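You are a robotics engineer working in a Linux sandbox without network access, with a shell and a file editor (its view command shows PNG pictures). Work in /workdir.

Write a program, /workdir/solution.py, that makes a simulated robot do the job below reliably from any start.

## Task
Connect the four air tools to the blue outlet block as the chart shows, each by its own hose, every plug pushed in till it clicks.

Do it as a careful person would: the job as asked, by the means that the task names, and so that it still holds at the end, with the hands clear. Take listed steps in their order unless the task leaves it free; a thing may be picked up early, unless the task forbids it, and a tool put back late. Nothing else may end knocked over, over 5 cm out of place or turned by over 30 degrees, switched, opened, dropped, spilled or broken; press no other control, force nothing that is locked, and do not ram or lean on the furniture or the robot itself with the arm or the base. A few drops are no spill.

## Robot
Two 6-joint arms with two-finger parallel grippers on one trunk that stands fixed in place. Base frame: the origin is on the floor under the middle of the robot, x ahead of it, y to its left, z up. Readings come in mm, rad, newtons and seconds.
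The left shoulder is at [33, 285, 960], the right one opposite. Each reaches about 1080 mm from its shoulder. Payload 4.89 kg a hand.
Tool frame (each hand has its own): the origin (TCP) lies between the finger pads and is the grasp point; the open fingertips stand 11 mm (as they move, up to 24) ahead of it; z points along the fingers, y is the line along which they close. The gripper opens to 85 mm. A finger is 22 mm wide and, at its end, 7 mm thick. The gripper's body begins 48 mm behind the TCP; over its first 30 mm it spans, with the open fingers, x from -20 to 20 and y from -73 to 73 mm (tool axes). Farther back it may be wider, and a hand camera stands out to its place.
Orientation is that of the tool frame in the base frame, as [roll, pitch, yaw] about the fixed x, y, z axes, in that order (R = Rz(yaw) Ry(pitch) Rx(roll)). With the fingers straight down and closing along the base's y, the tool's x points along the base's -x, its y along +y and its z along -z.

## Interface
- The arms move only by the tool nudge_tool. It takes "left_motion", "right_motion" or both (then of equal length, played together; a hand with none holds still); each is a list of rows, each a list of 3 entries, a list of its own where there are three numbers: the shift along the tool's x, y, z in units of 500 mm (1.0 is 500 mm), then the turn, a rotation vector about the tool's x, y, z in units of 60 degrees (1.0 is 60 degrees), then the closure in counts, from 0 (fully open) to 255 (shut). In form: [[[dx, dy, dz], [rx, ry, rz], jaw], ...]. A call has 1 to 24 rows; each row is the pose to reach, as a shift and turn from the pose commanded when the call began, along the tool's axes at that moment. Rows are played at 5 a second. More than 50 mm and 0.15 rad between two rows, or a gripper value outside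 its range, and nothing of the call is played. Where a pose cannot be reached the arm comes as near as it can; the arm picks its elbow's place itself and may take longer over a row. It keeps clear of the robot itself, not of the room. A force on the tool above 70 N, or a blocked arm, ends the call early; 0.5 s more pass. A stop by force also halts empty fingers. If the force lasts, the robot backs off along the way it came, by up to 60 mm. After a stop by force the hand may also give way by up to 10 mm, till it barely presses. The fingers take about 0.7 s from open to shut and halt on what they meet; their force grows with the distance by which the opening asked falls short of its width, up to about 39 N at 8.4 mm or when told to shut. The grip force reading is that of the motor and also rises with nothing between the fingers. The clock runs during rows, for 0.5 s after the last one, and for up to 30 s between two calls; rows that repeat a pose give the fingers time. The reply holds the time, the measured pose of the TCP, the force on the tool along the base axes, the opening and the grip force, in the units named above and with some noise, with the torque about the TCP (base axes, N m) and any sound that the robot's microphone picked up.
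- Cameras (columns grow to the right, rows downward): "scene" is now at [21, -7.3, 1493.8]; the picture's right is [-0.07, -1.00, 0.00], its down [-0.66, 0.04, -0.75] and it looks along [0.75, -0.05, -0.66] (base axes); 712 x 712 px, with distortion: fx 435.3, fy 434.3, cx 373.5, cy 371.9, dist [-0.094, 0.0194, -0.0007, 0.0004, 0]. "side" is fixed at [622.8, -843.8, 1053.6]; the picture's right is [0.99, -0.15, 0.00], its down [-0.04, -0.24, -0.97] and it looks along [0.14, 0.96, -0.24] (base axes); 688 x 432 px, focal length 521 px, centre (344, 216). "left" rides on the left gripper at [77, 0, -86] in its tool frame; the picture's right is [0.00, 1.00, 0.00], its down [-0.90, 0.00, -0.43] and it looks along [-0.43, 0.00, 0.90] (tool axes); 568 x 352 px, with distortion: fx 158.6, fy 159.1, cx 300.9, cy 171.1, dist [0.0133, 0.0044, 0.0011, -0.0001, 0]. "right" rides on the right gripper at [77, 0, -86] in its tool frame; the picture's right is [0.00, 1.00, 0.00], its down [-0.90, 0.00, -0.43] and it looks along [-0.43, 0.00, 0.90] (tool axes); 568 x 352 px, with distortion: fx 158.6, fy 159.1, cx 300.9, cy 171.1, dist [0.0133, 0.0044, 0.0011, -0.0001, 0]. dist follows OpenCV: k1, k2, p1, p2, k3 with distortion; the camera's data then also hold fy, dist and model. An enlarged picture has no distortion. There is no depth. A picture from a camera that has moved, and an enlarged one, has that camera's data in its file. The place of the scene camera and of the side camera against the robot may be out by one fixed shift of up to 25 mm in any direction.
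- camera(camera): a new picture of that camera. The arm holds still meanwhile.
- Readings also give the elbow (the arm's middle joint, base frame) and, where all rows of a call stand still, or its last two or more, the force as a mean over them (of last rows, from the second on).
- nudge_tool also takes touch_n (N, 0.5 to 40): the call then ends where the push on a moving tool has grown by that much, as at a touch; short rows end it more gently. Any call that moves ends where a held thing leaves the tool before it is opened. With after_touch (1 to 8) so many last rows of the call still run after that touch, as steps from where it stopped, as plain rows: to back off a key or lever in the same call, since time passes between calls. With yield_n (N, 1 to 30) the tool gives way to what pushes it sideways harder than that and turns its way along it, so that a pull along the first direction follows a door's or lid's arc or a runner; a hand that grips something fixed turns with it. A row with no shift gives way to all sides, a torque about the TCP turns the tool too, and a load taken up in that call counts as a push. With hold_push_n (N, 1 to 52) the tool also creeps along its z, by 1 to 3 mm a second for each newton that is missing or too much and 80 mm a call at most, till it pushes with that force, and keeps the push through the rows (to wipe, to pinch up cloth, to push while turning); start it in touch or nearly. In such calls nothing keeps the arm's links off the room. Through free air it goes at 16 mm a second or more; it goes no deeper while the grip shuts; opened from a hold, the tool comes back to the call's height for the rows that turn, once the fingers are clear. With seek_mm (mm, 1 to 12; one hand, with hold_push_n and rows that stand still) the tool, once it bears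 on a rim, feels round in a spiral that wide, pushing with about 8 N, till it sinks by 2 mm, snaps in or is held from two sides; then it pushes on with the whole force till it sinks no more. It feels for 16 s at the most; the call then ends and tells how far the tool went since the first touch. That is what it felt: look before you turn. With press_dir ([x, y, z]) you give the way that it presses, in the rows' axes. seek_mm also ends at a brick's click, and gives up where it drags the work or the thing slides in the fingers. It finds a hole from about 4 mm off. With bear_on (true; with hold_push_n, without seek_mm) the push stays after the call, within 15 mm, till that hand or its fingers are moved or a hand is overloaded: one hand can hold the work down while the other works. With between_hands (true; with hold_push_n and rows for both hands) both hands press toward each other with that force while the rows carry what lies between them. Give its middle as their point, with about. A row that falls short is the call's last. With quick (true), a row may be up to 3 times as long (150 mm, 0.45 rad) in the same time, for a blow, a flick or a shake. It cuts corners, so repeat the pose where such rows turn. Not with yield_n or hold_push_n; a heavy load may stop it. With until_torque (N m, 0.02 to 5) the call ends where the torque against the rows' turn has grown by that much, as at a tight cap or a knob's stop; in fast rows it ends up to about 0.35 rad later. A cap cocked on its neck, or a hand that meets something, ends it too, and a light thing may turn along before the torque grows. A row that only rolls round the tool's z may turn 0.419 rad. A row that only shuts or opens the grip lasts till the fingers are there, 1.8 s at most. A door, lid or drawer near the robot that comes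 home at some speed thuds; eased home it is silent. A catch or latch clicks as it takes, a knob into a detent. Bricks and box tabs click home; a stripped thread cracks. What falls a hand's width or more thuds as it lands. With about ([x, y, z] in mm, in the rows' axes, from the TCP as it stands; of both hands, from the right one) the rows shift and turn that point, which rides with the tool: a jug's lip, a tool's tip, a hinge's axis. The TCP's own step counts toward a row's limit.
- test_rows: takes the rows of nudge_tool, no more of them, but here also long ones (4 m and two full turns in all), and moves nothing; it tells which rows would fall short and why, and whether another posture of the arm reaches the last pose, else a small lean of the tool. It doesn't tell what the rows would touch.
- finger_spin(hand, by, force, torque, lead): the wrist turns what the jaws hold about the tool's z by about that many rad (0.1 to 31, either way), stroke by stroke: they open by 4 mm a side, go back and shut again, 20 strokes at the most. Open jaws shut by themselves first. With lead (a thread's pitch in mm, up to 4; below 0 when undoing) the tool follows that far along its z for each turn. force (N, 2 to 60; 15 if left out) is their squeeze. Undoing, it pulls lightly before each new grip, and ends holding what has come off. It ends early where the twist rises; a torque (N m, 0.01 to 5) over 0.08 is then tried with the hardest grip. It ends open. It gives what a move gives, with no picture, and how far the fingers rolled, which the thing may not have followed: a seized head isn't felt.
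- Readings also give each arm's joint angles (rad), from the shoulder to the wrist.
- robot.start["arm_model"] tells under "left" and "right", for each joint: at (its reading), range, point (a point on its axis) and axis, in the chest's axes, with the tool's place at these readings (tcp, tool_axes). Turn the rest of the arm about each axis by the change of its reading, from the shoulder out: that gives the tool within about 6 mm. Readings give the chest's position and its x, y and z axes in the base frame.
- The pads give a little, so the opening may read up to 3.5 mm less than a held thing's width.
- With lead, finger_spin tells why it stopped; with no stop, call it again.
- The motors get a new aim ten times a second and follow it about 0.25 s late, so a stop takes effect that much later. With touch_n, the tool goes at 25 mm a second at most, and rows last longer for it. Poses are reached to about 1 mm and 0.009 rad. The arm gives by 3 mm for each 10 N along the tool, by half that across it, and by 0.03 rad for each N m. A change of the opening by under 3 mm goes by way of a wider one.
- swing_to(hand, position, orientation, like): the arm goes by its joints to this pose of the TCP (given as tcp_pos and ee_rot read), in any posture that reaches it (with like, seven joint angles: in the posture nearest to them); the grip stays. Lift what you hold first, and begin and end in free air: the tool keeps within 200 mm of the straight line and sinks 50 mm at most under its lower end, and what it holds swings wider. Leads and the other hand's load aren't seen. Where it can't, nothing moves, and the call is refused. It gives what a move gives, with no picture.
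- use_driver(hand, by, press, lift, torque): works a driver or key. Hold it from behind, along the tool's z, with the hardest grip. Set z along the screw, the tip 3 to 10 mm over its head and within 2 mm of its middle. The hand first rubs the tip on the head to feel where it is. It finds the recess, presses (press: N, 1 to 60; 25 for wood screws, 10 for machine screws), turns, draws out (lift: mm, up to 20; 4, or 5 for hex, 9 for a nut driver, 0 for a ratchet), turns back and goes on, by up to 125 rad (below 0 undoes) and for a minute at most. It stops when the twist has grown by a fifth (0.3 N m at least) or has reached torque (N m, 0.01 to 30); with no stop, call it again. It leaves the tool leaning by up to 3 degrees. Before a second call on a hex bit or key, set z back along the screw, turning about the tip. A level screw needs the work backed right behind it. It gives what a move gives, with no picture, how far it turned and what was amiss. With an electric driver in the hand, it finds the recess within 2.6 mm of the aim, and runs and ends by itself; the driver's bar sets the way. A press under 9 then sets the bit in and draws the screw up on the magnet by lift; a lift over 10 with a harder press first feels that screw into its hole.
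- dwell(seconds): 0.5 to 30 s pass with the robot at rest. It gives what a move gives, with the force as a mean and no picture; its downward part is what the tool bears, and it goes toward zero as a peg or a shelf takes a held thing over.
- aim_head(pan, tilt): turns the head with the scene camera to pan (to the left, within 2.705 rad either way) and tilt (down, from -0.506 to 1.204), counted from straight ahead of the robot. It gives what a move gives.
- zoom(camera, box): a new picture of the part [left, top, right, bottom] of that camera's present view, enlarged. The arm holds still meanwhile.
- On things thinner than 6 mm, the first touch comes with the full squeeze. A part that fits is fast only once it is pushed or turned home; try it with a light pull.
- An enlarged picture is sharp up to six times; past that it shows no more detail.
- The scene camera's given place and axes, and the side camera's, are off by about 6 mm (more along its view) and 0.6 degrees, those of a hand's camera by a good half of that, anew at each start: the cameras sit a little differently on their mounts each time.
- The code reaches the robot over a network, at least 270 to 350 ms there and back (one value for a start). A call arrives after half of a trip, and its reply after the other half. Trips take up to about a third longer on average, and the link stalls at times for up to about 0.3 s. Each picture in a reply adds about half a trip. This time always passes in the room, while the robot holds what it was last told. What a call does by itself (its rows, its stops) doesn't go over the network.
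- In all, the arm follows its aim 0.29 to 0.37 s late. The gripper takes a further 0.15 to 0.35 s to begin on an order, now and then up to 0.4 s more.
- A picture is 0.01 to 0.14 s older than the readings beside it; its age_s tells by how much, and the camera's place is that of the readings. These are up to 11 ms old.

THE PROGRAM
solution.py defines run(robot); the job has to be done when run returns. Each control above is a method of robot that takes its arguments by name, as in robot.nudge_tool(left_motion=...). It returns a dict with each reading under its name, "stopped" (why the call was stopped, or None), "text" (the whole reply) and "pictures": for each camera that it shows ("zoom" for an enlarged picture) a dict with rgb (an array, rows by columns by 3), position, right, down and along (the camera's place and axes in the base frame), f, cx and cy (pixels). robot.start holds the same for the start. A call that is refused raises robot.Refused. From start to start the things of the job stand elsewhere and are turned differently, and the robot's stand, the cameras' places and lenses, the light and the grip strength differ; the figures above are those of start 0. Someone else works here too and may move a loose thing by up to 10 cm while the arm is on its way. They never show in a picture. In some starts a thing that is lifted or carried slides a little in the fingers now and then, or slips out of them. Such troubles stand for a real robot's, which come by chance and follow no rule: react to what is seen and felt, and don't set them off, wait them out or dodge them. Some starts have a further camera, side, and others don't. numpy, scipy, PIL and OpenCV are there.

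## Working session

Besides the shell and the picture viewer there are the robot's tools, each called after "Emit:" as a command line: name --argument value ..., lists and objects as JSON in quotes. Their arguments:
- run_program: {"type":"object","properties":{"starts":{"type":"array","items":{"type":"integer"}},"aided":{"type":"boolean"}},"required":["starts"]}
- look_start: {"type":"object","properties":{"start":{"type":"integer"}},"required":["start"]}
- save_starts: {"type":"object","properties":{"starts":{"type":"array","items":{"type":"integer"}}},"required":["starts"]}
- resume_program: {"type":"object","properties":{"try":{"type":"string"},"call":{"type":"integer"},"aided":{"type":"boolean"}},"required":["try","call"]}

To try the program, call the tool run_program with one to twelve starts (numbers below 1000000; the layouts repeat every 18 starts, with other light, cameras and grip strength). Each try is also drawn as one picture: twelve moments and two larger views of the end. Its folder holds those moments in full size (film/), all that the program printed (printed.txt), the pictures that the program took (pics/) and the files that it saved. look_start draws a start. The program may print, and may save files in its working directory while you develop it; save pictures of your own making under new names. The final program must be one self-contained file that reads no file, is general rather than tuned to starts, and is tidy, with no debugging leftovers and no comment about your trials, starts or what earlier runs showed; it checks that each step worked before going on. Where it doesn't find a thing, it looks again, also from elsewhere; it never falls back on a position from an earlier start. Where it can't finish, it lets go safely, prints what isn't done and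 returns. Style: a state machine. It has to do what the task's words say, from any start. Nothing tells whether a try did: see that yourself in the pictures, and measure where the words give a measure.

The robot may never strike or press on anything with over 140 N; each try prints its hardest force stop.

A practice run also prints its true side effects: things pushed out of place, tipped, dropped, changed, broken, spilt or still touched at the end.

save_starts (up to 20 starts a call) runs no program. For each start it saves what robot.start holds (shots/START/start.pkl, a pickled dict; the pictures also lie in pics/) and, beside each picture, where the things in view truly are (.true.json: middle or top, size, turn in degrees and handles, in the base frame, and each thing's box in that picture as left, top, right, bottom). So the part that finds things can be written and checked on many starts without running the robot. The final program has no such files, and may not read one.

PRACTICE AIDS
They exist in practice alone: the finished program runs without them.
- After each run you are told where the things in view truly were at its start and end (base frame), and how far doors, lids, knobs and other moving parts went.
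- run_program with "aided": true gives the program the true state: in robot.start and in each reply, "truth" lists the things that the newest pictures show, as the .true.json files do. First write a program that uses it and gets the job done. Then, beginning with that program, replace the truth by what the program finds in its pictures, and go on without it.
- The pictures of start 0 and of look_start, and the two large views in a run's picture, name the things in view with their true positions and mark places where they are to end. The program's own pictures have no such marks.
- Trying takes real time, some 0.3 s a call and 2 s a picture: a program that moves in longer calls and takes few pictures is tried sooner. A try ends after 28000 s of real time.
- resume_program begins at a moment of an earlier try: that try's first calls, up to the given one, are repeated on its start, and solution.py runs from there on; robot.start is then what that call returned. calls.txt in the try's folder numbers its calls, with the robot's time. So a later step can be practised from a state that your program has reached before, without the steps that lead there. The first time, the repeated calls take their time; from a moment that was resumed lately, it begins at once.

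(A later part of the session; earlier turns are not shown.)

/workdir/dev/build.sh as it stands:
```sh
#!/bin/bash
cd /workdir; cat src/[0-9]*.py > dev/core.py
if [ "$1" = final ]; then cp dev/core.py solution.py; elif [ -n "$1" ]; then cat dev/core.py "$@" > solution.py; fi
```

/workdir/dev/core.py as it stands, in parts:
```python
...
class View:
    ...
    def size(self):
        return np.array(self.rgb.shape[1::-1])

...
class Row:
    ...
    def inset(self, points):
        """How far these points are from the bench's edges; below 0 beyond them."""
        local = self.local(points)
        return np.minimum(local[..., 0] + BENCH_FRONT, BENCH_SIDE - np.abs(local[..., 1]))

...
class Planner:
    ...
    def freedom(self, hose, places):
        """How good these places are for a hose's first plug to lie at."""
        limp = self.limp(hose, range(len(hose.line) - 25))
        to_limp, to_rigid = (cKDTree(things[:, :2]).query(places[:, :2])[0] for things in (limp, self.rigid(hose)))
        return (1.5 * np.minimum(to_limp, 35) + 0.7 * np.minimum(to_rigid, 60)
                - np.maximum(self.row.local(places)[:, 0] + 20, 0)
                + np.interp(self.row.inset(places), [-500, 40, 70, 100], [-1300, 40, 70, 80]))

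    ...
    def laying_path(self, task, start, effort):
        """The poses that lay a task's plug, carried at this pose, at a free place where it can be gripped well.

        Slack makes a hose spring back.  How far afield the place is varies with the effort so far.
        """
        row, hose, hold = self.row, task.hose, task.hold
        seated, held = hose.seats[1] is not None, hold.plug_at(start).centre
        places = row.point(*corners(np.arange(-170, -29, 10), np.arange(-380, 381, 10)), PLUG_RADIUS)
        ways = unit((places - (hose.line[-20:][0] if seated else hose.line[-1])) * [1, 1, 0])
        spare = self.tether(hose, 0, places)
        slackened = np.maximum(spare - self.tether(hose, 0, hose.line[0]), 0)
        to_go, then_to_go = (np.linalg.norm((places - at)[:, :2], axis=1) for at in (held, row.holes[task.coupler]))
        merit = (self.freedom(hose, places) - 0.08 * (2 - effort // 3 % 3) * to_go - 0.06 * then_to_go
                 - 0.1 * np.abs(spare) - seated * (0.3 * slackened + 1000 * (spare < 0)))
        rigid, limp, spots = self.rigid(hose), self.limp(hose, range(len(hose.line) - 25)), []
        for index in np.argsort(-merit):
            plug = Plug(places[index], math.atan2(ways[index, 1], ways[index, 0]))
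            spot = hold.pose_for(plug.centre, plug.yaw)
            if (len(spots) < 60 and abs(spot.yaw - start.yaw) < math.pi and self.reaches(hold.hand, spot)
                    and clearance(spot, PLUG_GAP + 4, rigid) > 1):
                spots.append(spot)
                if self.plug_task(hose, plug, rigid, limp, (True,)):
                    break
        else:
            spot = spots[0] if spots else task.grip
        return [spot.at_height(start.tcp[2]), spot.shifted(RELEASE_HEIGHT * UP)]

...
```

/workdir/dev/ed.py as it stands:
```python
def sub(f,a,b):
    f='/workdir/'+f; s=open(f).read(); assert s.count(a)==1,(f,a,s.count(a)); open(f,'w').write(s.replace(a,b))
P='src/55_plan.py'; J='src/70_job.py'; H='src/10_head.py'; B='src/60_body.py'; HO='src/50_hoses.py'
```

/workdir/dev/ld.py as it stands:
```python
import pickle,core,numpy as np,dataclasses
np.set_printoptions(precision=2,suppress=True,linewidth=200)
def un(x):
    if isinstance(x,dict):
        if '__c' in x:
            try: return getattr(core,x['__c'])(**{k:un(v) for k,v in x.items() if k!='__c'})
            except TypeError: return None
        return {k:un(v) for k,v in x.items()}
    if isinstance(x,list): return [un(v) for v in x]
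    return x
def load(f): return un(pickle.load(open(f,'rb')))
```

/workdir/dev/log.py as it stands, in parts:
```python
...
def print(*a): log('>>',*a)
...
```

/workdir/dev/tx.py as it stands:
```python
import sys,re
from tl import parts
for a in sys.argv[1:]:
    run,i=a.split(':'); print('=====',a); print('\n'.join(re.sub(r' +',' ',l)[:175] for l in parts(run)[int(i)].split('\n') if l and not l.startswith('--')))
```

```bash
cd /workdir/dev && export OMP_NUM_THREADS=1; python tx.py 25.169:0; python tx.py 25.169:2; python tx.py 25.183:12;  python tx.py 25.183:9; python tx.py 25.169:15; python top.py 25.169:0:6
```

```text
===== 25.169:0
 c19 t22
 yellow 62 [None, None] [ -73.9 -378.3 7. ] y-97 p3 q0.75 [-14.6 96.3 7.6] y78 p-1 q0.75
 blue 62 [None, None] [ -81.5 -299. 7. ] y-87 p2 q0.74 [-179.5 167.7 7. ] y94 p-3 q0.71
 red 62 [None, None] [ 1.3 -118.9 7.1] y-74 p-2 q0.77 [-135.2 338.2 7. ] y97 p0 q0.75
 green 62 [None, None] [-72.3 271.1 7.3] y76 p-1 q0.77 [-136.6 -203.6 7. ] y-90 p-1 q0.73
 TASK yellow 1 left tilt 0 lean -22 light place [ 7. 0. 22.1] [-21.2 104.8 27.5] 
 fit approach [-0.2 0.7 0.1] dyaw 0.01 dpitch -0.00 q 0.80
 c28 t42 l 12 {'touch_n': 8.0} [812.3 165.1 768.1] e [1.3 0.5 2.2] F [-0.7 -0.4 0.6] gap 20.8 stopped in row 12 (left hand): the force on the tool changed 
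 c29 t44 l 2 [810.4 165.6 767.2] e [-0.5 1. 1. ] F [0.5 0.7 2.9] gap 20.8 
 c30 t46 l 3 [810.1 164.2 767.2] e [-0.8 -0.4 1. ] F [-0.1 0.6 2.2] gap 14.0 
 place [ 6.5 -0. 20.5] grip 43.0
 >> aside to [-80.1 26.5 30.5]
 c31 t47 l 1 [809.2 164.1 769.2] e [-0.5 -0.7 0.3] F [-0.2 0.4 -0.7] gap 14.0 
 c32 t55 l 12 {'touch_n': 6.0} [750.3 87.2 833.1] e [-1.7 0.6 -0.4] F [-0.2 0.3 -0.3] gap 14.0 
 c33 t58 l 13 {'touch_n': 6.0} [750.9 86.5 770.1] e [-1.1 -0.1 -1.1] F [ 0.4 0.8 -0.1] gap 14.0 
 c34 t62 l 10 [752.1 87.5 864.6] e [ 0.1 0.9 -1.1] F [-0.4 0.1 0.3] gap 21.8 
===== 25.169:2
 c49 t98
 yellow 62 [None, None] [ -67.8 -457. 7. ] y-90 p5 q0.74 [-83.7 20.8 7.1] y91 p-4 q0.60
 blue 62 [None, None] [ -81.4 -298.7 7. ] y-87 p2 q0.72 [-179.5 168. 7. ] y95 p-2 q0.70
 red 62 [None, None] [ -52.4 -121.6 7. ] y-70 p-1 q0.78 [-137.9 345.6 7. ] y104 p0 q0.75
 green 62 [None, None] [-72.4 271.5 7.5] y76 p-1 q0.77 [-136.6 -203.7 7. ] y-92 p1 q0.72
 TASK yellow 5 right tilt 0 lean 0 firm place [-7. 0. 17.] [ -67.8 -450. 24. ] 
 fit approach [ 1.3 -0.7 0.1] dyaw 0.01 dpitch 0.00 q 0.82
 ASTRAY time_s: 115.9 left_tcp_pos: [557.5, 457.7, 1091.3] left_ee_rot: [3.138, -0.002, -3.136] left_force: [0.3, -0.6, -0.5] left_wrist_torque: [0.02, 0.04, -0.03] left_finge
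 c58 t116 r 12 {'touch_n': 8.0} [ 764.4 -392.4 793.7] e [ 0.6 -1.1 31.5] F [-0.4 -0.6 2.5] gap 20.6 stopped in row 8 (right hand): the force on the tool changed 
>> The yellow hose: the fingers landed on something.
 c59 t118 r 4 [ 761.8 -391.3 865.2] e [-2.4 1. -0.5] F [ 0. 0.2 -0.4] gap 20.6 
===== 25.183:12
 c297 t604
 yellow 61 [1, 5] [-13.3 159.1 44. ] y1 p0 q0.73 [-13.2 -75. 44.7] y0 p-1 q0.76
 blue 61 [4, 7] [-13.3 -24.5 44.2] y-1 p1 q0.63 [ -12.6 -223.8 43.8] y-1 p2 q0.76
 red 61 [0, 3] [-13.7 225.5 44.2] y-2 p-0 q0.74 [-13. 24.9 44.3] y-0 p0 q0.79
 green 61 [2, 6] [-13.3 75.3 43.8] y-0 p2 q0.77 [ -13. -159.6 43.6] y0 p2 q0.77
 TASK red 0 left tilt 0 lean 0 firm place [-7. 0. 17.] [-20.7 225.5 61.2] INMOUTH 
 fit approach [ 0.2 -0. 0.1] dyaw -0.07 dpitch -0.00 q 0.82
 c306 t620 l 12 {'touch_n': 8.0} [762.9 134.5 799.8] e [ 0.2 -0.8 1. ] F [-0.2 0.2 -0.1] gap 30.0 
 c307 t621 l 2 [762. 135.7 799.9] e [-0.7 0.4 0.1] F [0.1 0.2 0.3] gap 30.0 
 c308 t623 l 3 [762. 135.2 799.9] e [-0.7 -0.1 0.1] F [ 0.3 -1. 0. ] gap 15.3 
 place [-7.7 0. 14.9] grip 34.9
 c309 t625 l 3 [762.2 134.8 800. ] e [-2.5 0.3 0.6] F [-6.5 1.6 3.6] gap 15.3 
 c310 t626 l 3 [762.4 134.8 800.1] e [-4.5 0.2 0.3] F [-11.2 0.7 2.9] gap 15.3 
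 c311 t628 l 3 [763.3 134.9 800.1] e [-5.8 0.5 0.1] F [-14.1 1.3 2.9] gap 15.3 
 c312 t630 l 3 [764.4 134.7 799.5] e [-6.9 0.3 -0.7] F [-21.2 2.1 3.9] gap 15.3 
 c313 t631 l 3 [766.1 134.8 799.3] e [-7.4 0.1 -1.7] F [-21.7 0.3 2.1] gap 15.3 
 c314 t632 l 3 [768.2 134.7 799.1] e [-7.5 0.3 -2.4] F [-21.6 0. 1.2] gap 15.3 
 c315 t634 l 3 [770.5 134.7 798.9] e [-7.4 0.5 -3. ] F [-22.2 2.1 -0.6] gap 15.3 
 c316 t636 l 6 [770.2 134.8 798.7] e [-1.9 0.6 -3.2] F [-2.1 -1.4 -6. ] gap 15.3 
 c317 t638 l 4 [770.2 134.8 798.8] e [-0.2 0.6 -3.1] F [ 0.1 -0.8 -8.2] gap 15.3 
 c318 t639 l 3 [770.1 134.8 798.8] e [ 0.8 0.6 -3.1] F [ 3. -0.6 -7.7] gap 15.3 
>> The red hose has clicked into coupler 0.
 c319 t643 l 9 [769.4 134.8 863.9] e [ 0.1 0.6 -1.2] F [ 0. 0.2 -0.2] gap 30.0 
===== 25.183:9
 c238 t467
 yellow 61 [1, 5] [-13.1 159.2 43.9] y1 p-0 q0.74 [-13.4 -74.9 44.7] y0 p-1 q0.77
 blue 61 [4, 7] [-13.2 -24.5 44.1] y-1 p2 q0.63 [ -12.9 -223.7 43.9] y-1 p2 q0.76
 red 61 [0, None] [-12.7 224.7 43.7] y-0 p1 q0.75 [-161.6 -161.6 8.6] y-92 p-9 q0.72
 green 62 [2, 6] [-13.2 75.3 43.9] y-1 p2 q0.79 [ -13.2 -159.4 43.6] y0 p3 q0.77
 TASK red 3 left tilt 0 lean 0 hose place [ 0. 0. 21.] [-127.3 136.7 31.4] DRAW to [-127.5 316.7 24. ]
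 c247 t485 l 13 {'touch_n': 8.0} [656.5 46. 769.6] e [ 0.5 -0.6 0.6] F [ 0.1 -0.5 0.2] gap 14.3 
 c248 t486 l 2 [655.5 47.1 769.3] e [-0.5 0.5 -0.3] F [-0.3 -0.7 -0.6] gap 14.3 
 c249 t488 l 3 [655.5 47.1 769.4] e [-0.5 0.5 -0.2] F [-0. -0. -0.] gap 3.5 
 place [-0.4 0. 18.2] grip 35.0
 c250 t489 l 1 [655.8 47. 772.7] e [-0.2 0.4 0.1] F [-0.8 -0.3 0.3] gap 3.5 
 c251 t498 l 12 {'touch_n': 6.0} [656.9 226.7 781.7] e [ 0.9 0.1 -0.4] F [ 2.2 -3.5 0.6] gap 3.5 
 c252 t501 l 7 {'touch_n': 6.0} [656.6 199.2 764.2] e [0.6 2.5 0.1] F [0.4 0.2 0.2] gap 3.5 stopped in row 7 (left hand): the force on the tool changed 
 c253 t506 l 15 [655.6 199.2 864.8] e [-0.9 -0.1 -0.3] F [-0.2 -0.3 0.1] gap 84.7 
===== 25.169:15
 c315 t663
 yellow 62 [5, None] [-12.8 -74.6 45.2] y-1 p-1 q0.76 [-32.2 252.2 8.3] y54 p2 q0.76
 blue 62 [4, 7] [-12.9 -24. 44.8] y-2 p-0 q0.62 [ -13.1 -224.8 44.8] y-1 p-1 q0.75
 red 61 [0, 3] [-13.6 226. 45.3] y0 p-1 q0.76 [-12.9 25.6 45.2] y-0 p-1 q0.79
 green 62 [2, 6] [-13. 76.1 44.9] y-1 p0 q0.78 [ -13. -159.9 44.8] y-1 p-0 q0.78
 TASK yellow 1 left tilt 0 lean -15 light place [ 7. 0. 20.5] [-32.4 261. 26.8] 
 fit approach [ 0.3 -1. 0.1] dyaw -0.01 dpitch -0.00 q 0.81
 c324 t680 l 13 {'touch_n': 8.0} [802.3 320.7 767.1] e [1.1 0.4 2. ] F [-0.7 -0.1 0.7] gap 20.6 stopped in row 13 (left hand): the force on the tool changed 
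 c325 t682 l 2 [800.5 320.6 767. ] e [-0.4 0.1 0.7] F [1.3 0.4 2.3] gap 20.6 
 c326 t684 l 3 [800.2 320.7 767.8] e [-0.7 0.2 1.5] F [0.2 0.1 3.3] gap 14.6 
 place [ 6.7 -0. 20.2] grip 42.6
 >> aside to [-48.1 296.5 30.2]
 c327 t685 l 1 [800. 321.9 769.4] e [-0.3 0.9 0.2] F [ 0.3 0.8 -0.9] gap 14.3 
 ASTRAY time_s: 688.3 left_tcp_pos: [789.1, 328.2, 816.7] left_ee_rot: [-2.883, 0.004, -2.217] left_force: [-0.3, 0.4, 0.3] left_wrist_torque: [-0.01, 0.01, -0.02] left_finger
 c328 t688 l 11 {'touch_n': 6.0} [789.1 328.2 816.7] e [ 5.2 -28.4 -16.5] F [-0.3 0.4 0.3] gap 0.0 stopped in row 4 (left hand): the held thing left the tool; 
 c329 t691 l 10 {'touch_n': 6.0} [795.4 323.9 777.7] e [-0.5 0.1 6.8] F [ 0.1 -0.5 0.2] gap 0.0 stopped in row 10 (left hand): the force on the tool changed 
 c330 t695 l 10 [789.5 328.9 865.2] e [ 0.3 0.5 -0.5] F [ 0.8 -0.1 0.1] gap 21.0 
```

View /workdir/dev/a.png

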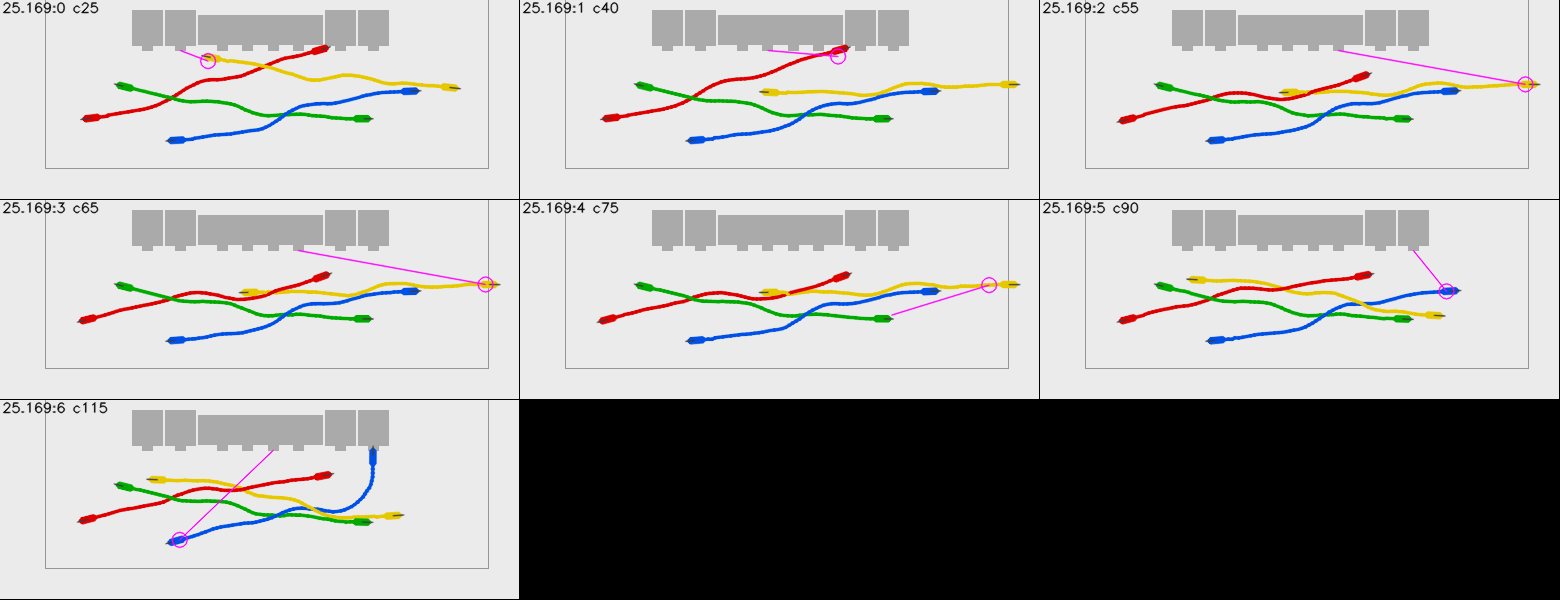

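```bash
cd /workdir/runs/025_start169; ls pics | sed -n 1,80p | tr '\n' ' '; sed -n 50,60p calls.txt | cut -c1-150
```

```text
000_left.json 000_left.png 000_right.json 000_right.png 000_scene.json 000_scene.png 000_side.json 000_side.png 002_scene.json 002_scene.png 003_zoom.json 003_zoom.png 004_zoom.json 004_zoom.png 005_zoom.json 005_zoom.png 006_zoom.json 006_zoom.png 007_zoom.json 007_zoom.png 010_zoom.json 010_zoom.png 011_zoom.json 011_zoom.png 013_zoom.json 013_zoom.png 014_zoom.json 014_zoom.png 017_zoom.json 017_zoom.png 018_zoom.json 018_zoom.png 020_zoom.json 020_zoom.png 021_zoom.json 021_zoom.png 024_zoom.json 024_zoom.png 025_zoom.json 025_zoom.png 027_zoom.json 027_zoom.png 028_zoom.json 028_zoom.png 031_zoom.json 031_zoom.png 043_zoom.json 043_zoom.png 044_zoom.json 044_zoom.png 047_zoom.json 047_zoom.png 048_zoom.json 048_zoom.png 051_zoom.json 051_zoom.png 063_zoom.json 063_zoom.png 064_zoom.json 064_zoom.png 067_zoom.json 067_zoom.png 068_zoom.json 068_zoom.png 071_zoom.json 071_zoom.png 076_zoom.json 076_zoom.png 077_zoom.json 077_zoom.png 079_zoom.json 079_zoom.png 080_zoom.json 080_zoom.png 083_zoom.json 083_zoom.png 088_zoom.json 088_zoom.png 089_zoom.json 089_zoom.png 50 101.3 s nudge_tool
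51 101.6 s zoom
52 102.2 s zoom
53 104.6 s nudge_tool
54 105.0 s zoom
55 105.5 s zoom
56 112.9 s nudge_tool
57 113.2 s zoom
58 115.9 s nudge_tool
59 117.7 s nudge_tool
60 121.4 s nudge_tool
```

```bash
cd /workdir/runs/025_start169; python -c "
from PIL import Image
ims=[Image.open('pics/'+n).convert('RGB') for n in ['000_scene.png','068_zoom.png','071_zoom.png']]
print([i.size for i in ims])
W=sum(i.size[0] for i in ims); H=max(i.size[1] for i in ims)
m=Image.new('RGB',(W,H)); x=0
for i in ims: m.paste(i,(x,0)); x+=i.size[0]
m.save('/workdir/dev/b.png')"
```

```text
[(712, 712), (568, 351), (568, 351)]
```

View /workdir/dev/b.png

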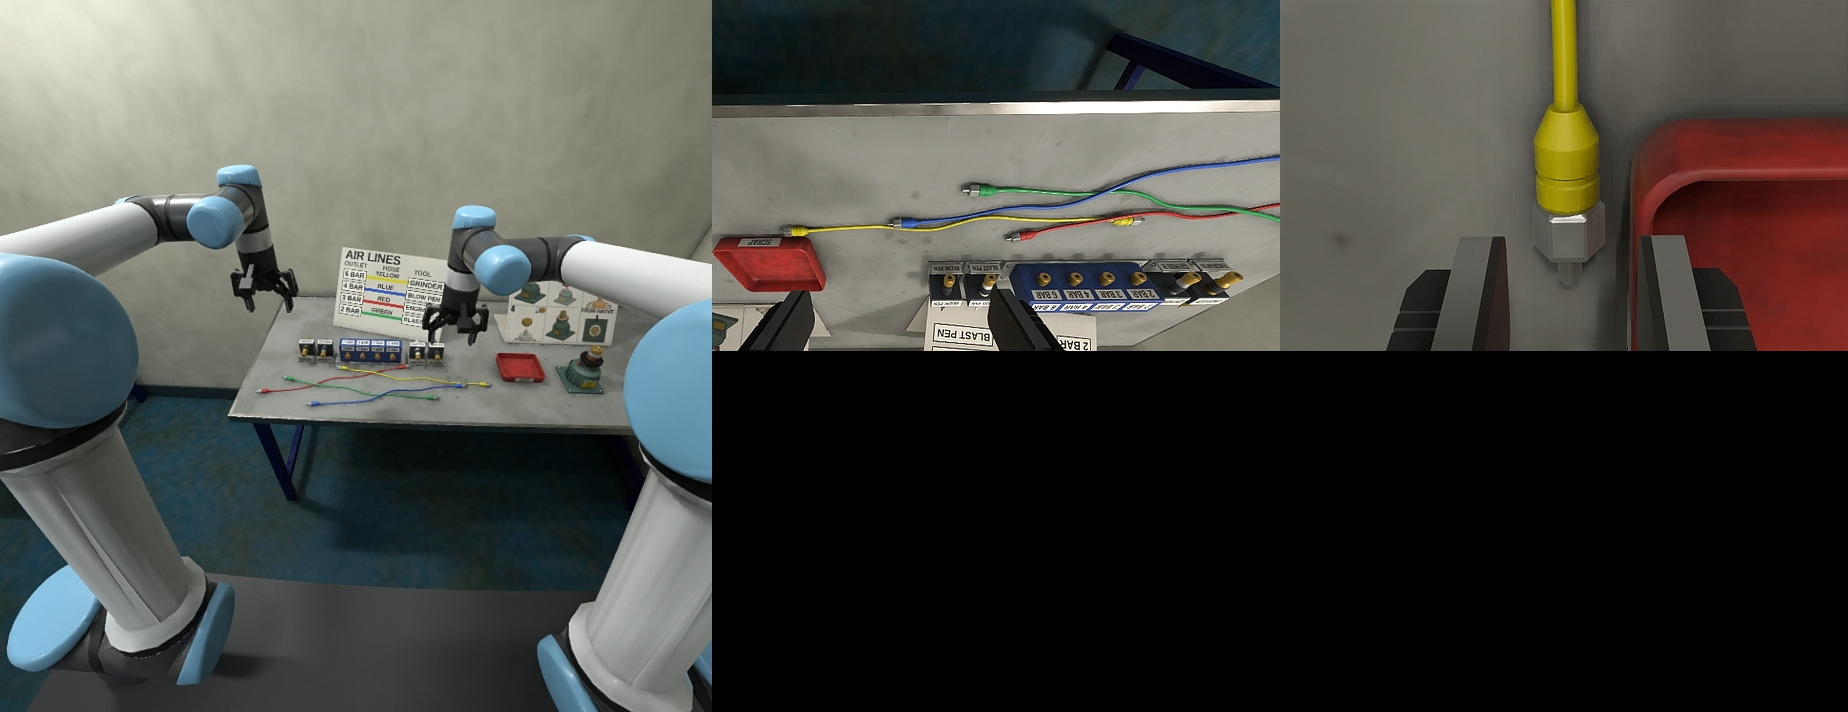

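```bash
cd /workdir/dev && export OMP_NUM_THREADS=1; python tx.py 25.165:7; python tx.py 25.201:7;  python tx.py 25.160:10; python tx.py 25.196:11; python top.py 25.165:7:9 25.201:7:11 25.160:10:12 25.196:9:17
```

```text
===== 25.165:7
 c206 t400
 yellow 62 [1, 5] [-12.5 159.3 43.7] y1 p2 q0.72 [-12.8 -75. 44.5] y0 p0 q0.73
 blue 61 [4, 7] [-12.7 -24.5 44.2] y-0 p1 q0.61 [ -13.4 -223.4 44.6] y-2 p-0 q0.73
 red 61 [0, None] [-12.2 225.4 43.5] y-1 p3 q0.75 [-143.8 -83.1 10.3] y-129 p6 q0.55
 green 61 [2, 6] [-13. 75.5 43.9] y-1 p3 q0.79 [ -13.5 -159.4 44.2] y-0 p2 q0.75
 TASK red 3 right tilt 0 lean 0 firm place [-7. 0. 17.] [-138.1 -76.3 26.4] SLIDE 40 
 fit approach [ 2.9 1.1 -0.1] dyaw 0.10 dpitch -0.00 q 0.63
 c215 t421 r 21 {'touch_n': 8.0} [ 622.3 -203.3 765.1] e [ 1.5 -1. 0.8] F [-1.8 0.6 3.3] gap 20.7 
 c216 t423 r 2 [ 621.3 -201.9 765. ] e [ 0.4 0.3 -0.9] F [-0.8 0.4 0.7] gap 20.7 
 c217 t424 r 1 [ 621.2 -201.8 766.2] e [ 0.2 0.2 -1.2] F [-0.1 0.3 0.4] gap 20.7 
 c218 t427 r 11 {'touch_n': 6.0} [ 643.3 -168.6 766.1] e [-0.1 0.3 -1.3] F [-0.4 -1.9 -0.2] gap 20.7 
 c219 t428 r 1 [ 643.1 -169. 765.3] e [-0.2 0. -0.6] F [-0.5 -2.3 0.8] gap 20.7 
 c220 t430 r 3 [ 643. -169.2 765.7] e [-0.3 -0.2 -0.2] F [-0.9 -1.3 0.8] gap 5.8 
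>> The red hose: the fingers didn't close on it alone.
 place [-7. 0. 17.] grip 20.1
 c221 t433 r 10 [ 644.8 -165.5 864.1] e [-0.3 0.8 -1.3] F [-0.1 0. -0.3] gap 21.3 
===== 25.201:7
 c203 t416
 yellow 60 [1, 5] [-13.1 159.4 44.1] y1 p0 q0.74 [-12.9 -75.4 44.9] y0 p0 q0.77
 blue 61 [4, 7] [-12.8 -24.8 44.4] y-1 p1 q0.63 [ -12.8 -224.5 44.6] y-1 p0 q0.76
 red 61 [0, None] [-12.7 224.9 44.3] y-1 p0 q0.73 [-128. -96.4 11.5] y-114 p5 q0.53
 green 61 [2, 6] [-13. 75.3 44.3] y-1 p1 q0.78 [ -13. -160.8 44.7] y2 p-0 q0.76
 TASK red 3 right tilt 0 lean 0 firm place [-7. 0. 17.] [-124.7 -88.7 27.9] SLIDE 40 
 fit approach [ 1.2 0.7 -0. ] dyaw 0.05 dpitch -0.00 q 0.81
 c212 t436 r 21 {'touch_n': 8.0} [ 645.3 -213.9 772.7] e [2.4 2.6 7. ] F [ 1. -0.3 2.4] gap 21.2 stopped in row 21 (right hand): the force on the tool change 
 c213 t438 r 2 [ 641.7 -214.8 774.6] e [-1.5 1.1 0.5] F [1. 1.4 2.7] gap 21.2 
 c214 t439 r 1 [ 641.7 -215.8 776.1] e [-1.5 -0.1 0.5] F [1.4 1.3 1. ] gap 20.7 
 c215 t442 r 10 {'touch_n': 6.0} [ 656.8 -179.6 774.9] e [-0.8 -1.2 -0.7] F [-1.4 -1.1 1.7] gap 20.7 
 c216 t443 r 1 [ 656.5 -179.7 773.7] e [-1. -1.2 -0.4] F [-1. -0.9 2.1] gap 21.2 
 c217 t445 r 3 [ 657.5 -179.1 774.6] e [-0. -0.6 0.5] F [-1.1 -0.2 3.7] gap 0.0 
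>> The red hose: the fingers didn't close on it alone.
 place [-7. 0. 17.] grip 29.6
 c218 t449 r 10 [ 658.2 -176.4 865.5] e [-0.2 -0.2 0.2] F [0.8 0.2 0.2] gap 20.9 
===== 25.160:10
 c246 t497
 yellow 62 [1, None] [-12.5 159.8 43.8] y-0 p3 q0.72 [-131.3 -212.3 7.1] y-81 p-0 q0.53
 blue 61 [4, 7] [-12.5 -24. 44.1] y-2 p1 q0.61 [ -12. -223.9 44.1] y-0 p0 q0.73
 red 61 [0, 3] [-12.4 225. 43.9] y-0 p2 q0.73 [-12.7 24.7 43.9] y1 p2 q0.79
 green 61 [2, 6] [-12.5 75.3 44.3] y-1 p1 q0.77 [ -12.2 -159.1 43.4] y-0 p3 q0.76
 TASK yellow 5 right tilt 6 lean 0 firm place [-6.8 0. 18.9] [-132.7 -203.7 25.1] SLIDE 24 
 fit approach [-1.2 0.1 0. ] dyaw 0.05 dpitch 0.00 q 0.54
 c255 t516 r 17 {'touch_n': 8.0} [ 754.7 -165.6 773.6] e [ 0.2 0.1 10.2] F [ 0.5 -0.7 0.7] gap 20.5 stopped in row 17 (right hand): the force on the tool change 
>> The yellow hose: the fingers landed on something.
 c256 t518 r 5 [ 752.4 -162.8 864.2] e [-1.6 -0.4 -1.6] F [-0.5 0. -0.7] gap 20.5 
===== 25.196:11
 c264 t541
 yellow 61 [1, None] [-12.5 160.3 43.7] y-0 p3 q0.76 [-119.6 -169.8 7. ] y-61 p7 q0.47
 blue 62 [4, 7] [-12.7 -23.9 44.2] y-2 p1 q0.63 [ -13.2 -224.6 44.3] y-0 p-0 q0.76
 red 61 [0, 3] [-12.3 224.5 44.1] y1 p2 q0.79 [-12.4 24.9 44. ] y1 p2 q0.81
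 green 62 [2, 6] [-12.5 75.2 44. ] y0 p2 q0.80 [ -13. -159.9 44. ] y0 p1 q0.77
 TASK yellow 5 right tilt 6 lean 0 light place [-6.8 0. 18.9] [-123.9 -162.2 25.1] SHOVE 
 fit approach [-1.7 -1. 0. ] dyaw -0.02 dpitch 0.00 q 0.80
 c273 t561 r 13 {'touch_n': 8.0} [ 759.5 -102.2 769.9] e [1.6 0.6 6.9] F [0.5 0.4 2. ] gap 20.8 stopped in row 13 (right hand): the force on the tool change 
 c274 t562 r 2 [ 756.3 -101.4 770.2] e [-1.2 0.6 -0.8] F [1.9 0.5 1.4] gap 20.8 
 c275 t564 r 3 [ 757. -101. 776.] e [-0.5 1. 5. ] F [-0.8 -0.8 8.5] gap 7.9 
>> The yellow hose: the fingers didn't close on it alone.
 place [-6.8 0. 18.9] grip 29.5
 c276 t569 r 10 [752.8 -98.9 864.6] e [-3.2 0.3 -0.8] F [ 0.7 0. -0.1] gap 20.7 
```

View /workdir/dev/a.png

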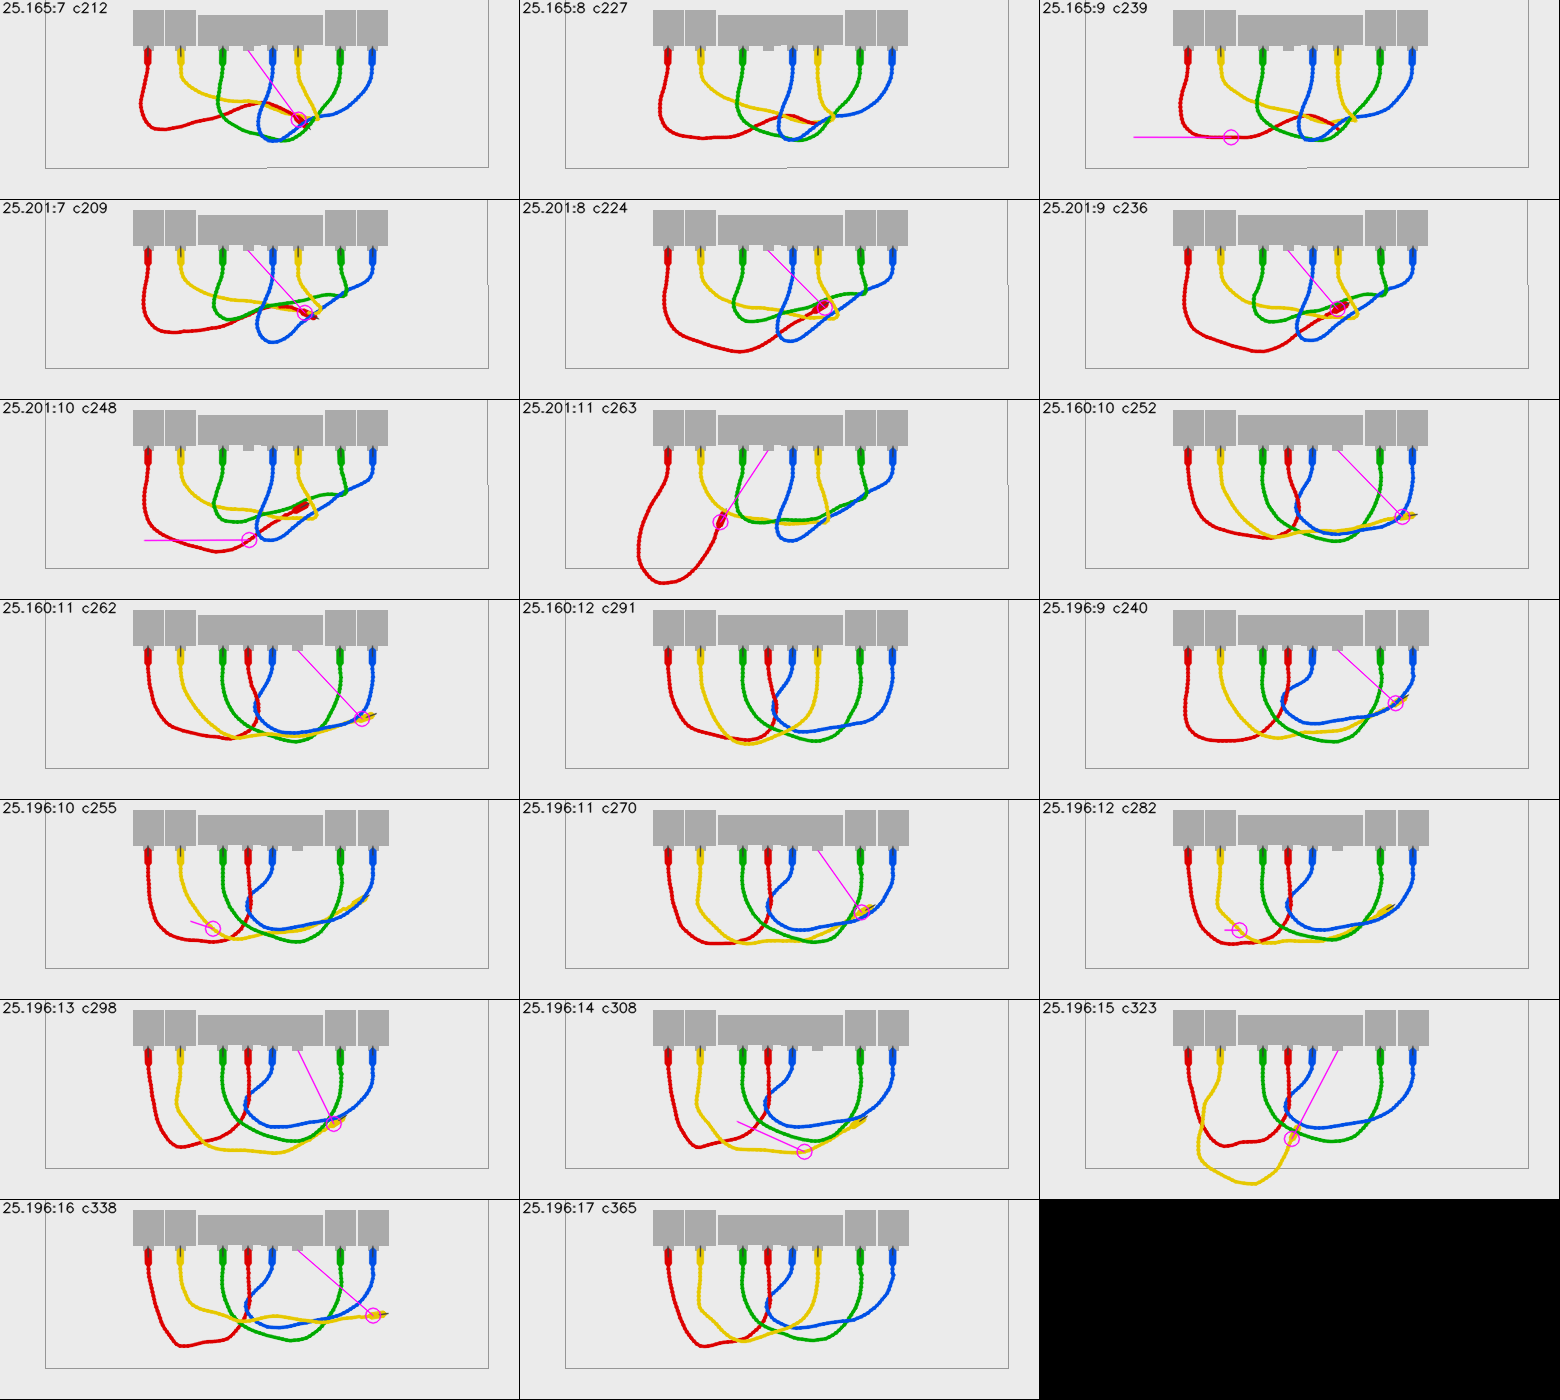

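```bash
cd /workdir/dev && export OMP_NUM_THREADS=1; cat > x6.py <<'EOF'
from ed import *
sub(P, """        merit = (self.freedom(hose, places) - 0.08 * (2 - effort // 3 % 3) * to_go - 0.06 * then_to_go
                 - 0.1 * np.abs(spare) - seated * (0.3 * slackened + 1000 * (spare < 0)))
""", """        merit = (self.freedom(hose, places) - 0.08 * (2 - effort // 3 % 3) * to_go - 0.06 * then_to_go
                 - 0.1 * np.abs(spare))
        if seated:
            merit -= 0.3 * slackened + 1000 * (spare < 0)
        else:
            merit -= np.maximum(55 - row.inset(hose.line[-1] - slackened[:, None] * ways), 0)
""")
sub(P, """        Slack makes a hose spring back.  How far afield the place is varies with the effort so far.
""", """        Slack makes a hose spring back, or push its far plug on.  How far afield it is laid varies with the effort.
""")
EOF
PYTHONPATH=. python x6.py; ./build.sh; python lint.py 1; cat ev2.py t12.py; cat ../src/50_hoses.py
```

```text
1775 lines; 0 over 120
"""builds states2.pkl: all surveys of runs 012+ with their task, and the force at the end of the carry"""
from ld import *
from core import *
import glob,pickle,re,sys,os
def raw(f): return pickle.load(open(f,'rb'))
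ST=pickle.load(open('states2.pkl','rb')) if os.path.exists('states2.pkl') else []
have={s['name'].split(':')[0] for s in ST}
for f in sorted(glob.glob('../runs/0*_start*/d.pkl')):
    name=f.split('/')[2]; n=f'{int(name[:3])}.{name[9:]}'
    if int(name[:3])<12 or n in have: continue
    D=raw(f); S=[]
    for d in D:
        if d['kind']=='survey': d.pop('views'); S.append([un(d),None])
        if d['kind']=='task': S[-1][1]=d['task']
    parts=open(f.replace('d.pkl','log.txt')).read().split('-- survey')[1:]
    for i,((d,t),txt) in enumerate(zip(S,parts)):
        m=re.search(r'-- carry.*?\n((?:   c.*\n)+)',txt); F=None
        if m: F=np.array(re.findall(r'F \[(.*?)\]',m.group(1))[-1].split(),float)
        ST.append(dict(name=f'{n}:{i}',row=(d['row'].middle,d['row'].yaw,d['row'].offsets),hoses=[(h.colour,h.line,[(p.centre,p.yaw,p.pitch,p.quality) for p in h.plugs],h.seats) for h in d['hoses']],
           task=t and dict(colour=t['hose']['colour'],coupler=t['coupler'],line=t['hose']['line'],seats=t['hose']['seats'],grip=t.get('grip',{}).get('tcp'),end=t.get('path') and t['path'][-1]['tcp'],F=F,says=re.findall(r'>> (.*)',txt),txt=txt)))
pickle.dump(ST,open('states2.pkl','wb')); print(len(ST))
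from st import *
import sys,time,glob
S=states(sys.argv[1] if sys.argv[1].endswith('pkl') else 'states.pkl')
import re
for s in S:
    if not any(re.fullmatch(a,s['name']) for a in sys.argv[1:]): continue
    row=s['row']; P=Planner(row,SH,CON,s['hoses']); t0=time.time()
    cl={k for h in s['hoses'] for k in h.seats if k is not None}
    t=P.next_task(cl,Counter(),defaultdict(list)); dt=time.time()-t0
    ends={P.coupler_for(h):h for w in P.hoses for h in (w,w.from_end(1))}
    o=P.outlook(ends); cs=[]
    for k in sorted(o):
        q=P.taking_task(ends[k]); cs.append('%s%d:%.1f%s'%(ends[k].colour[0],k,o[k],'X' if q is None else ('' if q.firm else 'L')+('/%.0f'%math.degrees(q.grip.lean) if q.grip.lean else '')))
    print(s['name'],' '.join(cs),'=>',t and (t.hose.colour[0],t.coupler,t.hold.hand[0],round(math.degrees(t.hold.tilt)),'plug' if t.on_plug else 'hose',row.local(t.grip.tcp).round().tolist()[:2],t.path and row.local(t.path[-1].tcp).round().tolist()[:2]),'%.1fs'%dt)
# ---------------------------------------------------------------------------------------
# Hoses and plugs
# ---------------------------------------------------------------------------------------

@dataclass
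class Plug:
    """A plug's centre, the way its nose points, and how well the pictures bear that out (0 to 1)."""

    centre: np.ndarray
    yaw: float
    pitch: float = 0.0
    quality: float = 0.0

    @property
    def axis(self):
        return heading_vector(self.yaw, self.pitch)

    @property
    def seen(self):
        return self.quality > 0.4

    def trail(self):
        """The first points of its hose's line."""
        return self.centre - np.outer(TRACE_STEP * np.arange(4), self.axis)

    def points(self):
        return self.centre + np.outer(np.linspace(-CONE_BEHIND, SHOULDER_AHEAD + 3, 8), self.axis)


@dataclass
class Hose:
    """A hose's middle line, from plugs[0] to plugs[1], and the coupler that each nose is in, if any."""

    colour: str
    line: np.ndarray
    plugs: list
    seats: list

    def from_end(self, end):
        """The same hose, with that end first."""
        return Hose(self.colour, self.line[::-1], self.plugs[::-1], self.seats[::-1]) if end else self

    @property
    def whole(self):
        return all(plug.seen for plug in self.plugs)


class Sight:
    """A view, with where the hoses' colours are in it."""

    def __init__(self, view, dim=0.4):
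        self.view = view
        self.colours = Colours(view.rgb, dim)
        self.share = {colour: self.colours.share(colour) for colour in HUE}

    def clues(self, colour, row):
        """Two maps for a hose: how thick its colour lies, and odds that are above 0 on it and 0 where it may hide."""
        def grown(mask, width):
            return cv2.dilate(mask.astype(np.uint8), np.ones((width, width), np.uint8)) > 0

        fixtures = np.zeros(self.view.rgb.shape[:2], np.uint8)
        for box in row.boxes():
            outline = cv2.convexHull(self.view.project(row.point(*corners(*box))).round().astype(np.int32))
            cv2.fillConvexPoly(fixtures, outline, 1)
        share, scale = self.share[colour], self.view.scale(row.point(-100, 0, 0))
        if colour == "blue":  # The block is blue too, but darker.
            share = np.where(grown(fixtures, 5), share * ramp(self.colours.light, 0.65, 0.9), share)
        kernel = np.ones((2 * round(15 * scale) + 1,) * 2)
        broad = grown(cv2.morphologyEx((share > 0.3).astype(np.uint8), cv2.MORPH_OPEN, kernel), 7)
        others = sum(self.share[other] for other in HUE if other != colour)
        hidden = np.where(fixtures, -0.7, np.where(grown(others > 0.4, 3), 0.0, -1.2))
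        odds = np.maximum(-1.2 + 1.9 * ramp(blur(share, 1.0), 0.0, 0.8) ** 0.6, hidden)
        return blur(share * ~broad, 4 * scale), np.where(broad, 0.0, odds).astype(np.float32)


def boot_contrast(sights, colour, centres, yaws, pitches):
    """For plugs in these poses near one place, how well the boot fills this colour's outline (0 to 1)."""
    along = np.tile([-1.5, -4.0, -6.5, -9.0, -11.5, -15.0, -17.0, -19.0, -24.0], 2)[:, None]
    flank_side = np.repeat([1, -1], len(along) // 2)[:, None]
    radius = np.interp(-along, [CONE_BEHIND, BOOT_BEHIND], [PLUG_RADIUS, HOSE_RADIUS])
    round_rim = np.linspace(0.6, math.pi - 0.6, 7)[:, None]
    place, centre, axis = centres.mean(0), centres[:, None], heading_vector(yaws, pitches)[:, None]
    contrasts = []
    for sight in sights:
        view, scale = sight.view, sight.view.scale(place)
        if view.shows(place):
            share, soft = blur(sight.share[colour], max(0.5, 0.8 * scale)), max(1.3, 1.3 / scale)
            side = np.cross(axis, unit(centre - view.origin))
            sine, side = np.maximum(np.linalg.norm(side, axis=-1, keepdims=True), 0.4), unit(side)
            flank = centre + along * axis + radius * flank_side * side
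            rim = centre + PLUG_RADIUS * (np.cos(round_rim) * side + np.sin(round_rim) * np.cross(axis, side))
            contrasts.append(sum(
                weight * (view.sample(share, edge - soft * outward) - view.sample(share, edge + soft * outward)).mean(1)
                for edge, outward, weight in ((flank, flank_side * side, 0.65), (rim, axis / sine, 0.35))))
    return np.mean(contrasts, axis=0) if contrasts else np.zeros(len(centres))


def fit_plug(sights, colour, guess, spread, floor):
    """The plug near guess that suits the views best, found by drawing ever closer samples.

    spread is how far off the guess may be: along the plug, sideways, upward, in yaw and in pitch.
    """
    frame = np.array([heading_vector(guess.yaw), heading_vector(guess.yaw + math.pi / 2), UP])

    def poses(offsets):
        return guess.centre + offsets[..., :3] @ frame, guess.yaw + offsets[..., 3], guess.pitch + offsets[..., 4]

    random = np.random.default_rng(0)
    middle, cover = np.zeros(5), np.diag(np.square(spread))
    for count in (1200, 500, 300, 250, 250, 250, 250):
        offsets = random.multivariate_normal(middle, cover, count)
        offsets[:, 2] = np.maximum(offsets[:, 2], floor + PLUG_RADIUS - guess.centre[2])
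        merit = boot_contrast(sights, colour, *poses(offsets)) - 0.008 * np.square(offsets / spread).sum(1)
        best = offsets[np.argsort(-merit)[:25]]
        middle, cover = best.mean(0), 1.3 * np.cov(best.T) + np.diag(np.square(spread)) / 2500
    return Plug(*poses(middle), float(boot_contrast(sights, colour, *poses(middle[None]))[0]))


def plug_in_coupler(sights, row, colour, coupler):
    """The plug of this colour whose nose is in a coupler, or None."""
    home = Plug(row.point(-SHOULDER_AHEAD - 4, row.offsets[coupler], COUPLER_HEIGHT), row.yaw)
    plug = fit_plug(sights, colour, home, [6.0, 0.8, 0.8, 0.04, 0.06], row.bench)
    nose = plug.centre + NOSE_AHEAD * plug.axis - row.holes[coupler]
    return plug if plug.seen and nose @ row.axes[0] > -4 and np.abs(row.axes[1:] @ nose).max() < 5 else None


def loose_plugs(sights, thick, row, colour, taken, zone):
    """The plugs of this colour in a zone, but for those taken, the surest first.  It lies thickest at a plug."""
    ahead, heights, pitches = zone
    spots = row.point(*np.meshgrid(ahead, np.arange(-520, 520, 3.0), heights)).reshape(-1, 3)
    values = np.array([sight.view.sample(image, spots, np.nan) for sight, image in zip(sights, thick)])
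    promise = np.nansum(values, axis=0) / np.maximum(np.isfinite(values).sum(0), 2)
    angles, floor, plugs = corners(np.arange(0, 2 * math.pi, 0.2), pitches), row.bench + heights[0] - PLUG_RADIUS, []
    for plug in taken:
        promise[np.linalg.norm(spots - plug.centre + 10 * plug.axis, axis=1) < 40] = 0.0
    while len(plugs) < 6 and promise.max() > 0.35 and len(taken) + sum(plug.quality > 0.55 for plug in plugs) < 2:
        spot = spots[promise.argmax()]
        centres = spot + 8 * heading_vector(*angles)
        best = boot_contrast(sights, colour, centres, *angles).argmax()
        guess = Plug(centres[best], *angles[:, best])
        plugs.append(fit_plug(sights, colour, guess, [4.0, 3.0, 4.0, 0.25, 0.12], floor))
        promise[np.linalg.norm((spots - spot) * [1, 1, 0.5], axis=1) < 22] = 0.0
    distinct = []
    for plug in sorted(plugs, key=lambda plug: -plug.quality):
        if (plug.seen and row.local(plug.centre)[0] > ahead[0] - 2
                and all(math.dist(plug.centre, other.centre) > 13 for other in taken + distinct)):
            distinct.append(plug)
    return distinct


def follow(support, plug, floor, goals):
    """The line from a plug along its hose that gathers most support (a beam search); it ends at any of the goals."""
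    bends = corners([-0.7, -0.4, -0.22, -0.1, 0, 0.1, 0.22, 0.4, 0.7], [-0.6, -0.2, 0, 0.2, 0.6]).T
    best = plug.trail()
    lines, angles, scores, most = best[None], np.array([[plug.yaw + math.pi, -plug.pitch]]), np.zeros(1), 0.0
    for _ in range(round((HOSE_LENGTH + BOOT_BEHIND) / TRACE_STEP) + 2):
        parent = np.repeat(np.arange(len(lines)), len(bends))
        last, bend = lines[parent, -1], np.tile(bends, (len(lines), 1))
        angles = angles[parent] + bend
        lowest = np.arcsin(np.clip((floor + HOSE_RADIUS - last[:, 2]) / TRACE_STEP, -1.0, 0.5))
        angles[:, 1] = np.clip(angles[:, 1], lowest, 1.5)
        tips = last + TRACE_STEP * heading_vector(*angles.T)
        scores = (scores[parent] + (support(tips) + support((tips + last) / 2)) / 2
                  - np.square(bend) @ [2.5, 3.0] - 0.002 * (tips[:, 2] - floor) - 0.5)
        order = np.argsort(-scores)[:2500]
        cells = np.round(tips[order] / 1.3).astype(np.int64) @ [1, 4000, 16000000]
        keep = order[np.sort(np.unique(cells, return_index=True)[1])[:200]]
        lines, angles = np.concatenate([lines[parent[keep]], tips[keep, None]], axis=1), angles[keep]
        doubled = np.linalg.norm(lines[:, :-3] - lines[:, -1:], axis=-1).min(1) < 7
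        scores = scores[keep] - 3.0 * doubled
        leader = lines[scores.argmax()]
        if any(math.dist(leader[-1], goal) < 9 for goal in goals):
            return leader
        if scores.max() > most:
            best, most = leader, scores.max()
        elif scores.max() < most - 15:
            break
    return best


def far_end(sights, row, colour, line):
    """The line and the plug at its end.  A hose that hangs over the edge is taken as going straight on."""
    over = np.flatnonzero(row.inset(line[8:]) < 0)
    line = line[:8 + over[0]] if len(over) else line
    step = line[-1] - line[-4]
    tip = Plug(line[-1], math.atan2(step[1], step[0]))
    if row.inset(tip.centre) > 20:
        return line, fit_plug(sights, colour, tip, [7.0, 3.0, 6.0, 0.3, 0.3], row.bench)
    missing = (HOSE_LENGTH + 2 * BOOT_BEHIND) / TRACE_STEP - len(line)
    line = np.vstack([line, tip.centre + np.outer(TRACE_STEP * np.arange(1, missing), tip.axis)])
    return line, replace(tip, centre=line[-1])


def joined(line, onward):
    """A line, cut where it comes nearest to another's first point, and led straight on into that other."""
    line = line[:max(np.linalg.norm(line - onward[0], axis=1).argmin() + 1, 4)]
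    bridge = np.linspace(line[-1], onward[0], round(math.dist(line[-1], onward[0]) / TRACE_STEP) + 1)
    return np.vstack([line[:-1], bridge[:-1], onward])


def find_hose(sights, front_sights, row, colour, couplers):
    """Find a hose's plugs and trace it from one to the other; None if neither is seen on the bench."""
    thick, odds = zip(*(sight.clues(colour, row) for sight in sights))

    def support(points):
        return sum(sight.view.sample(image, points) for sight, image in zip(sights, odds))

    ends = [(plug, coupler) for coupler in couplers if (plug := plug_in_coupler(sights, row, colour, coupler))]
    ends += [(plug, None) for plug in loose_plugs(sights, thick, row, colour, [plug for plug, _ in ends], ON_BENCH)]
    if not ends:
        return None
    plugs, seats = map(list, zip(*ends[:2]))
    line = follow(support, plugs[0], row.bench, [plug.centre - 4 * TRACE_STEP * plug.axis for plug in plugs[1:]])
    if len(plugs) == 2:
        back = follow(support, plugs[1], row.bench, line[len(line) // 3:])
        return Hose(colour, joined(line, back[::-1]), plugs, seats)
    line, plug = far_end(sights, row, colour, line)
    if front_sights and not plug.seen:
        thick = [sight.clues(colour, row)[0] for sight in front_sights]
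        for plug in loose_plugs(front_sights, thick, row, colour, plugs, OVER_EDGE)[:1]:
            line = joined(line[:8 + np.count_nonzero(row.inset(line[8:]) > 0)], plug.trail()[::-1])
    return Hose(colour, line, [plugs[0], plug], [*seats, None])
```

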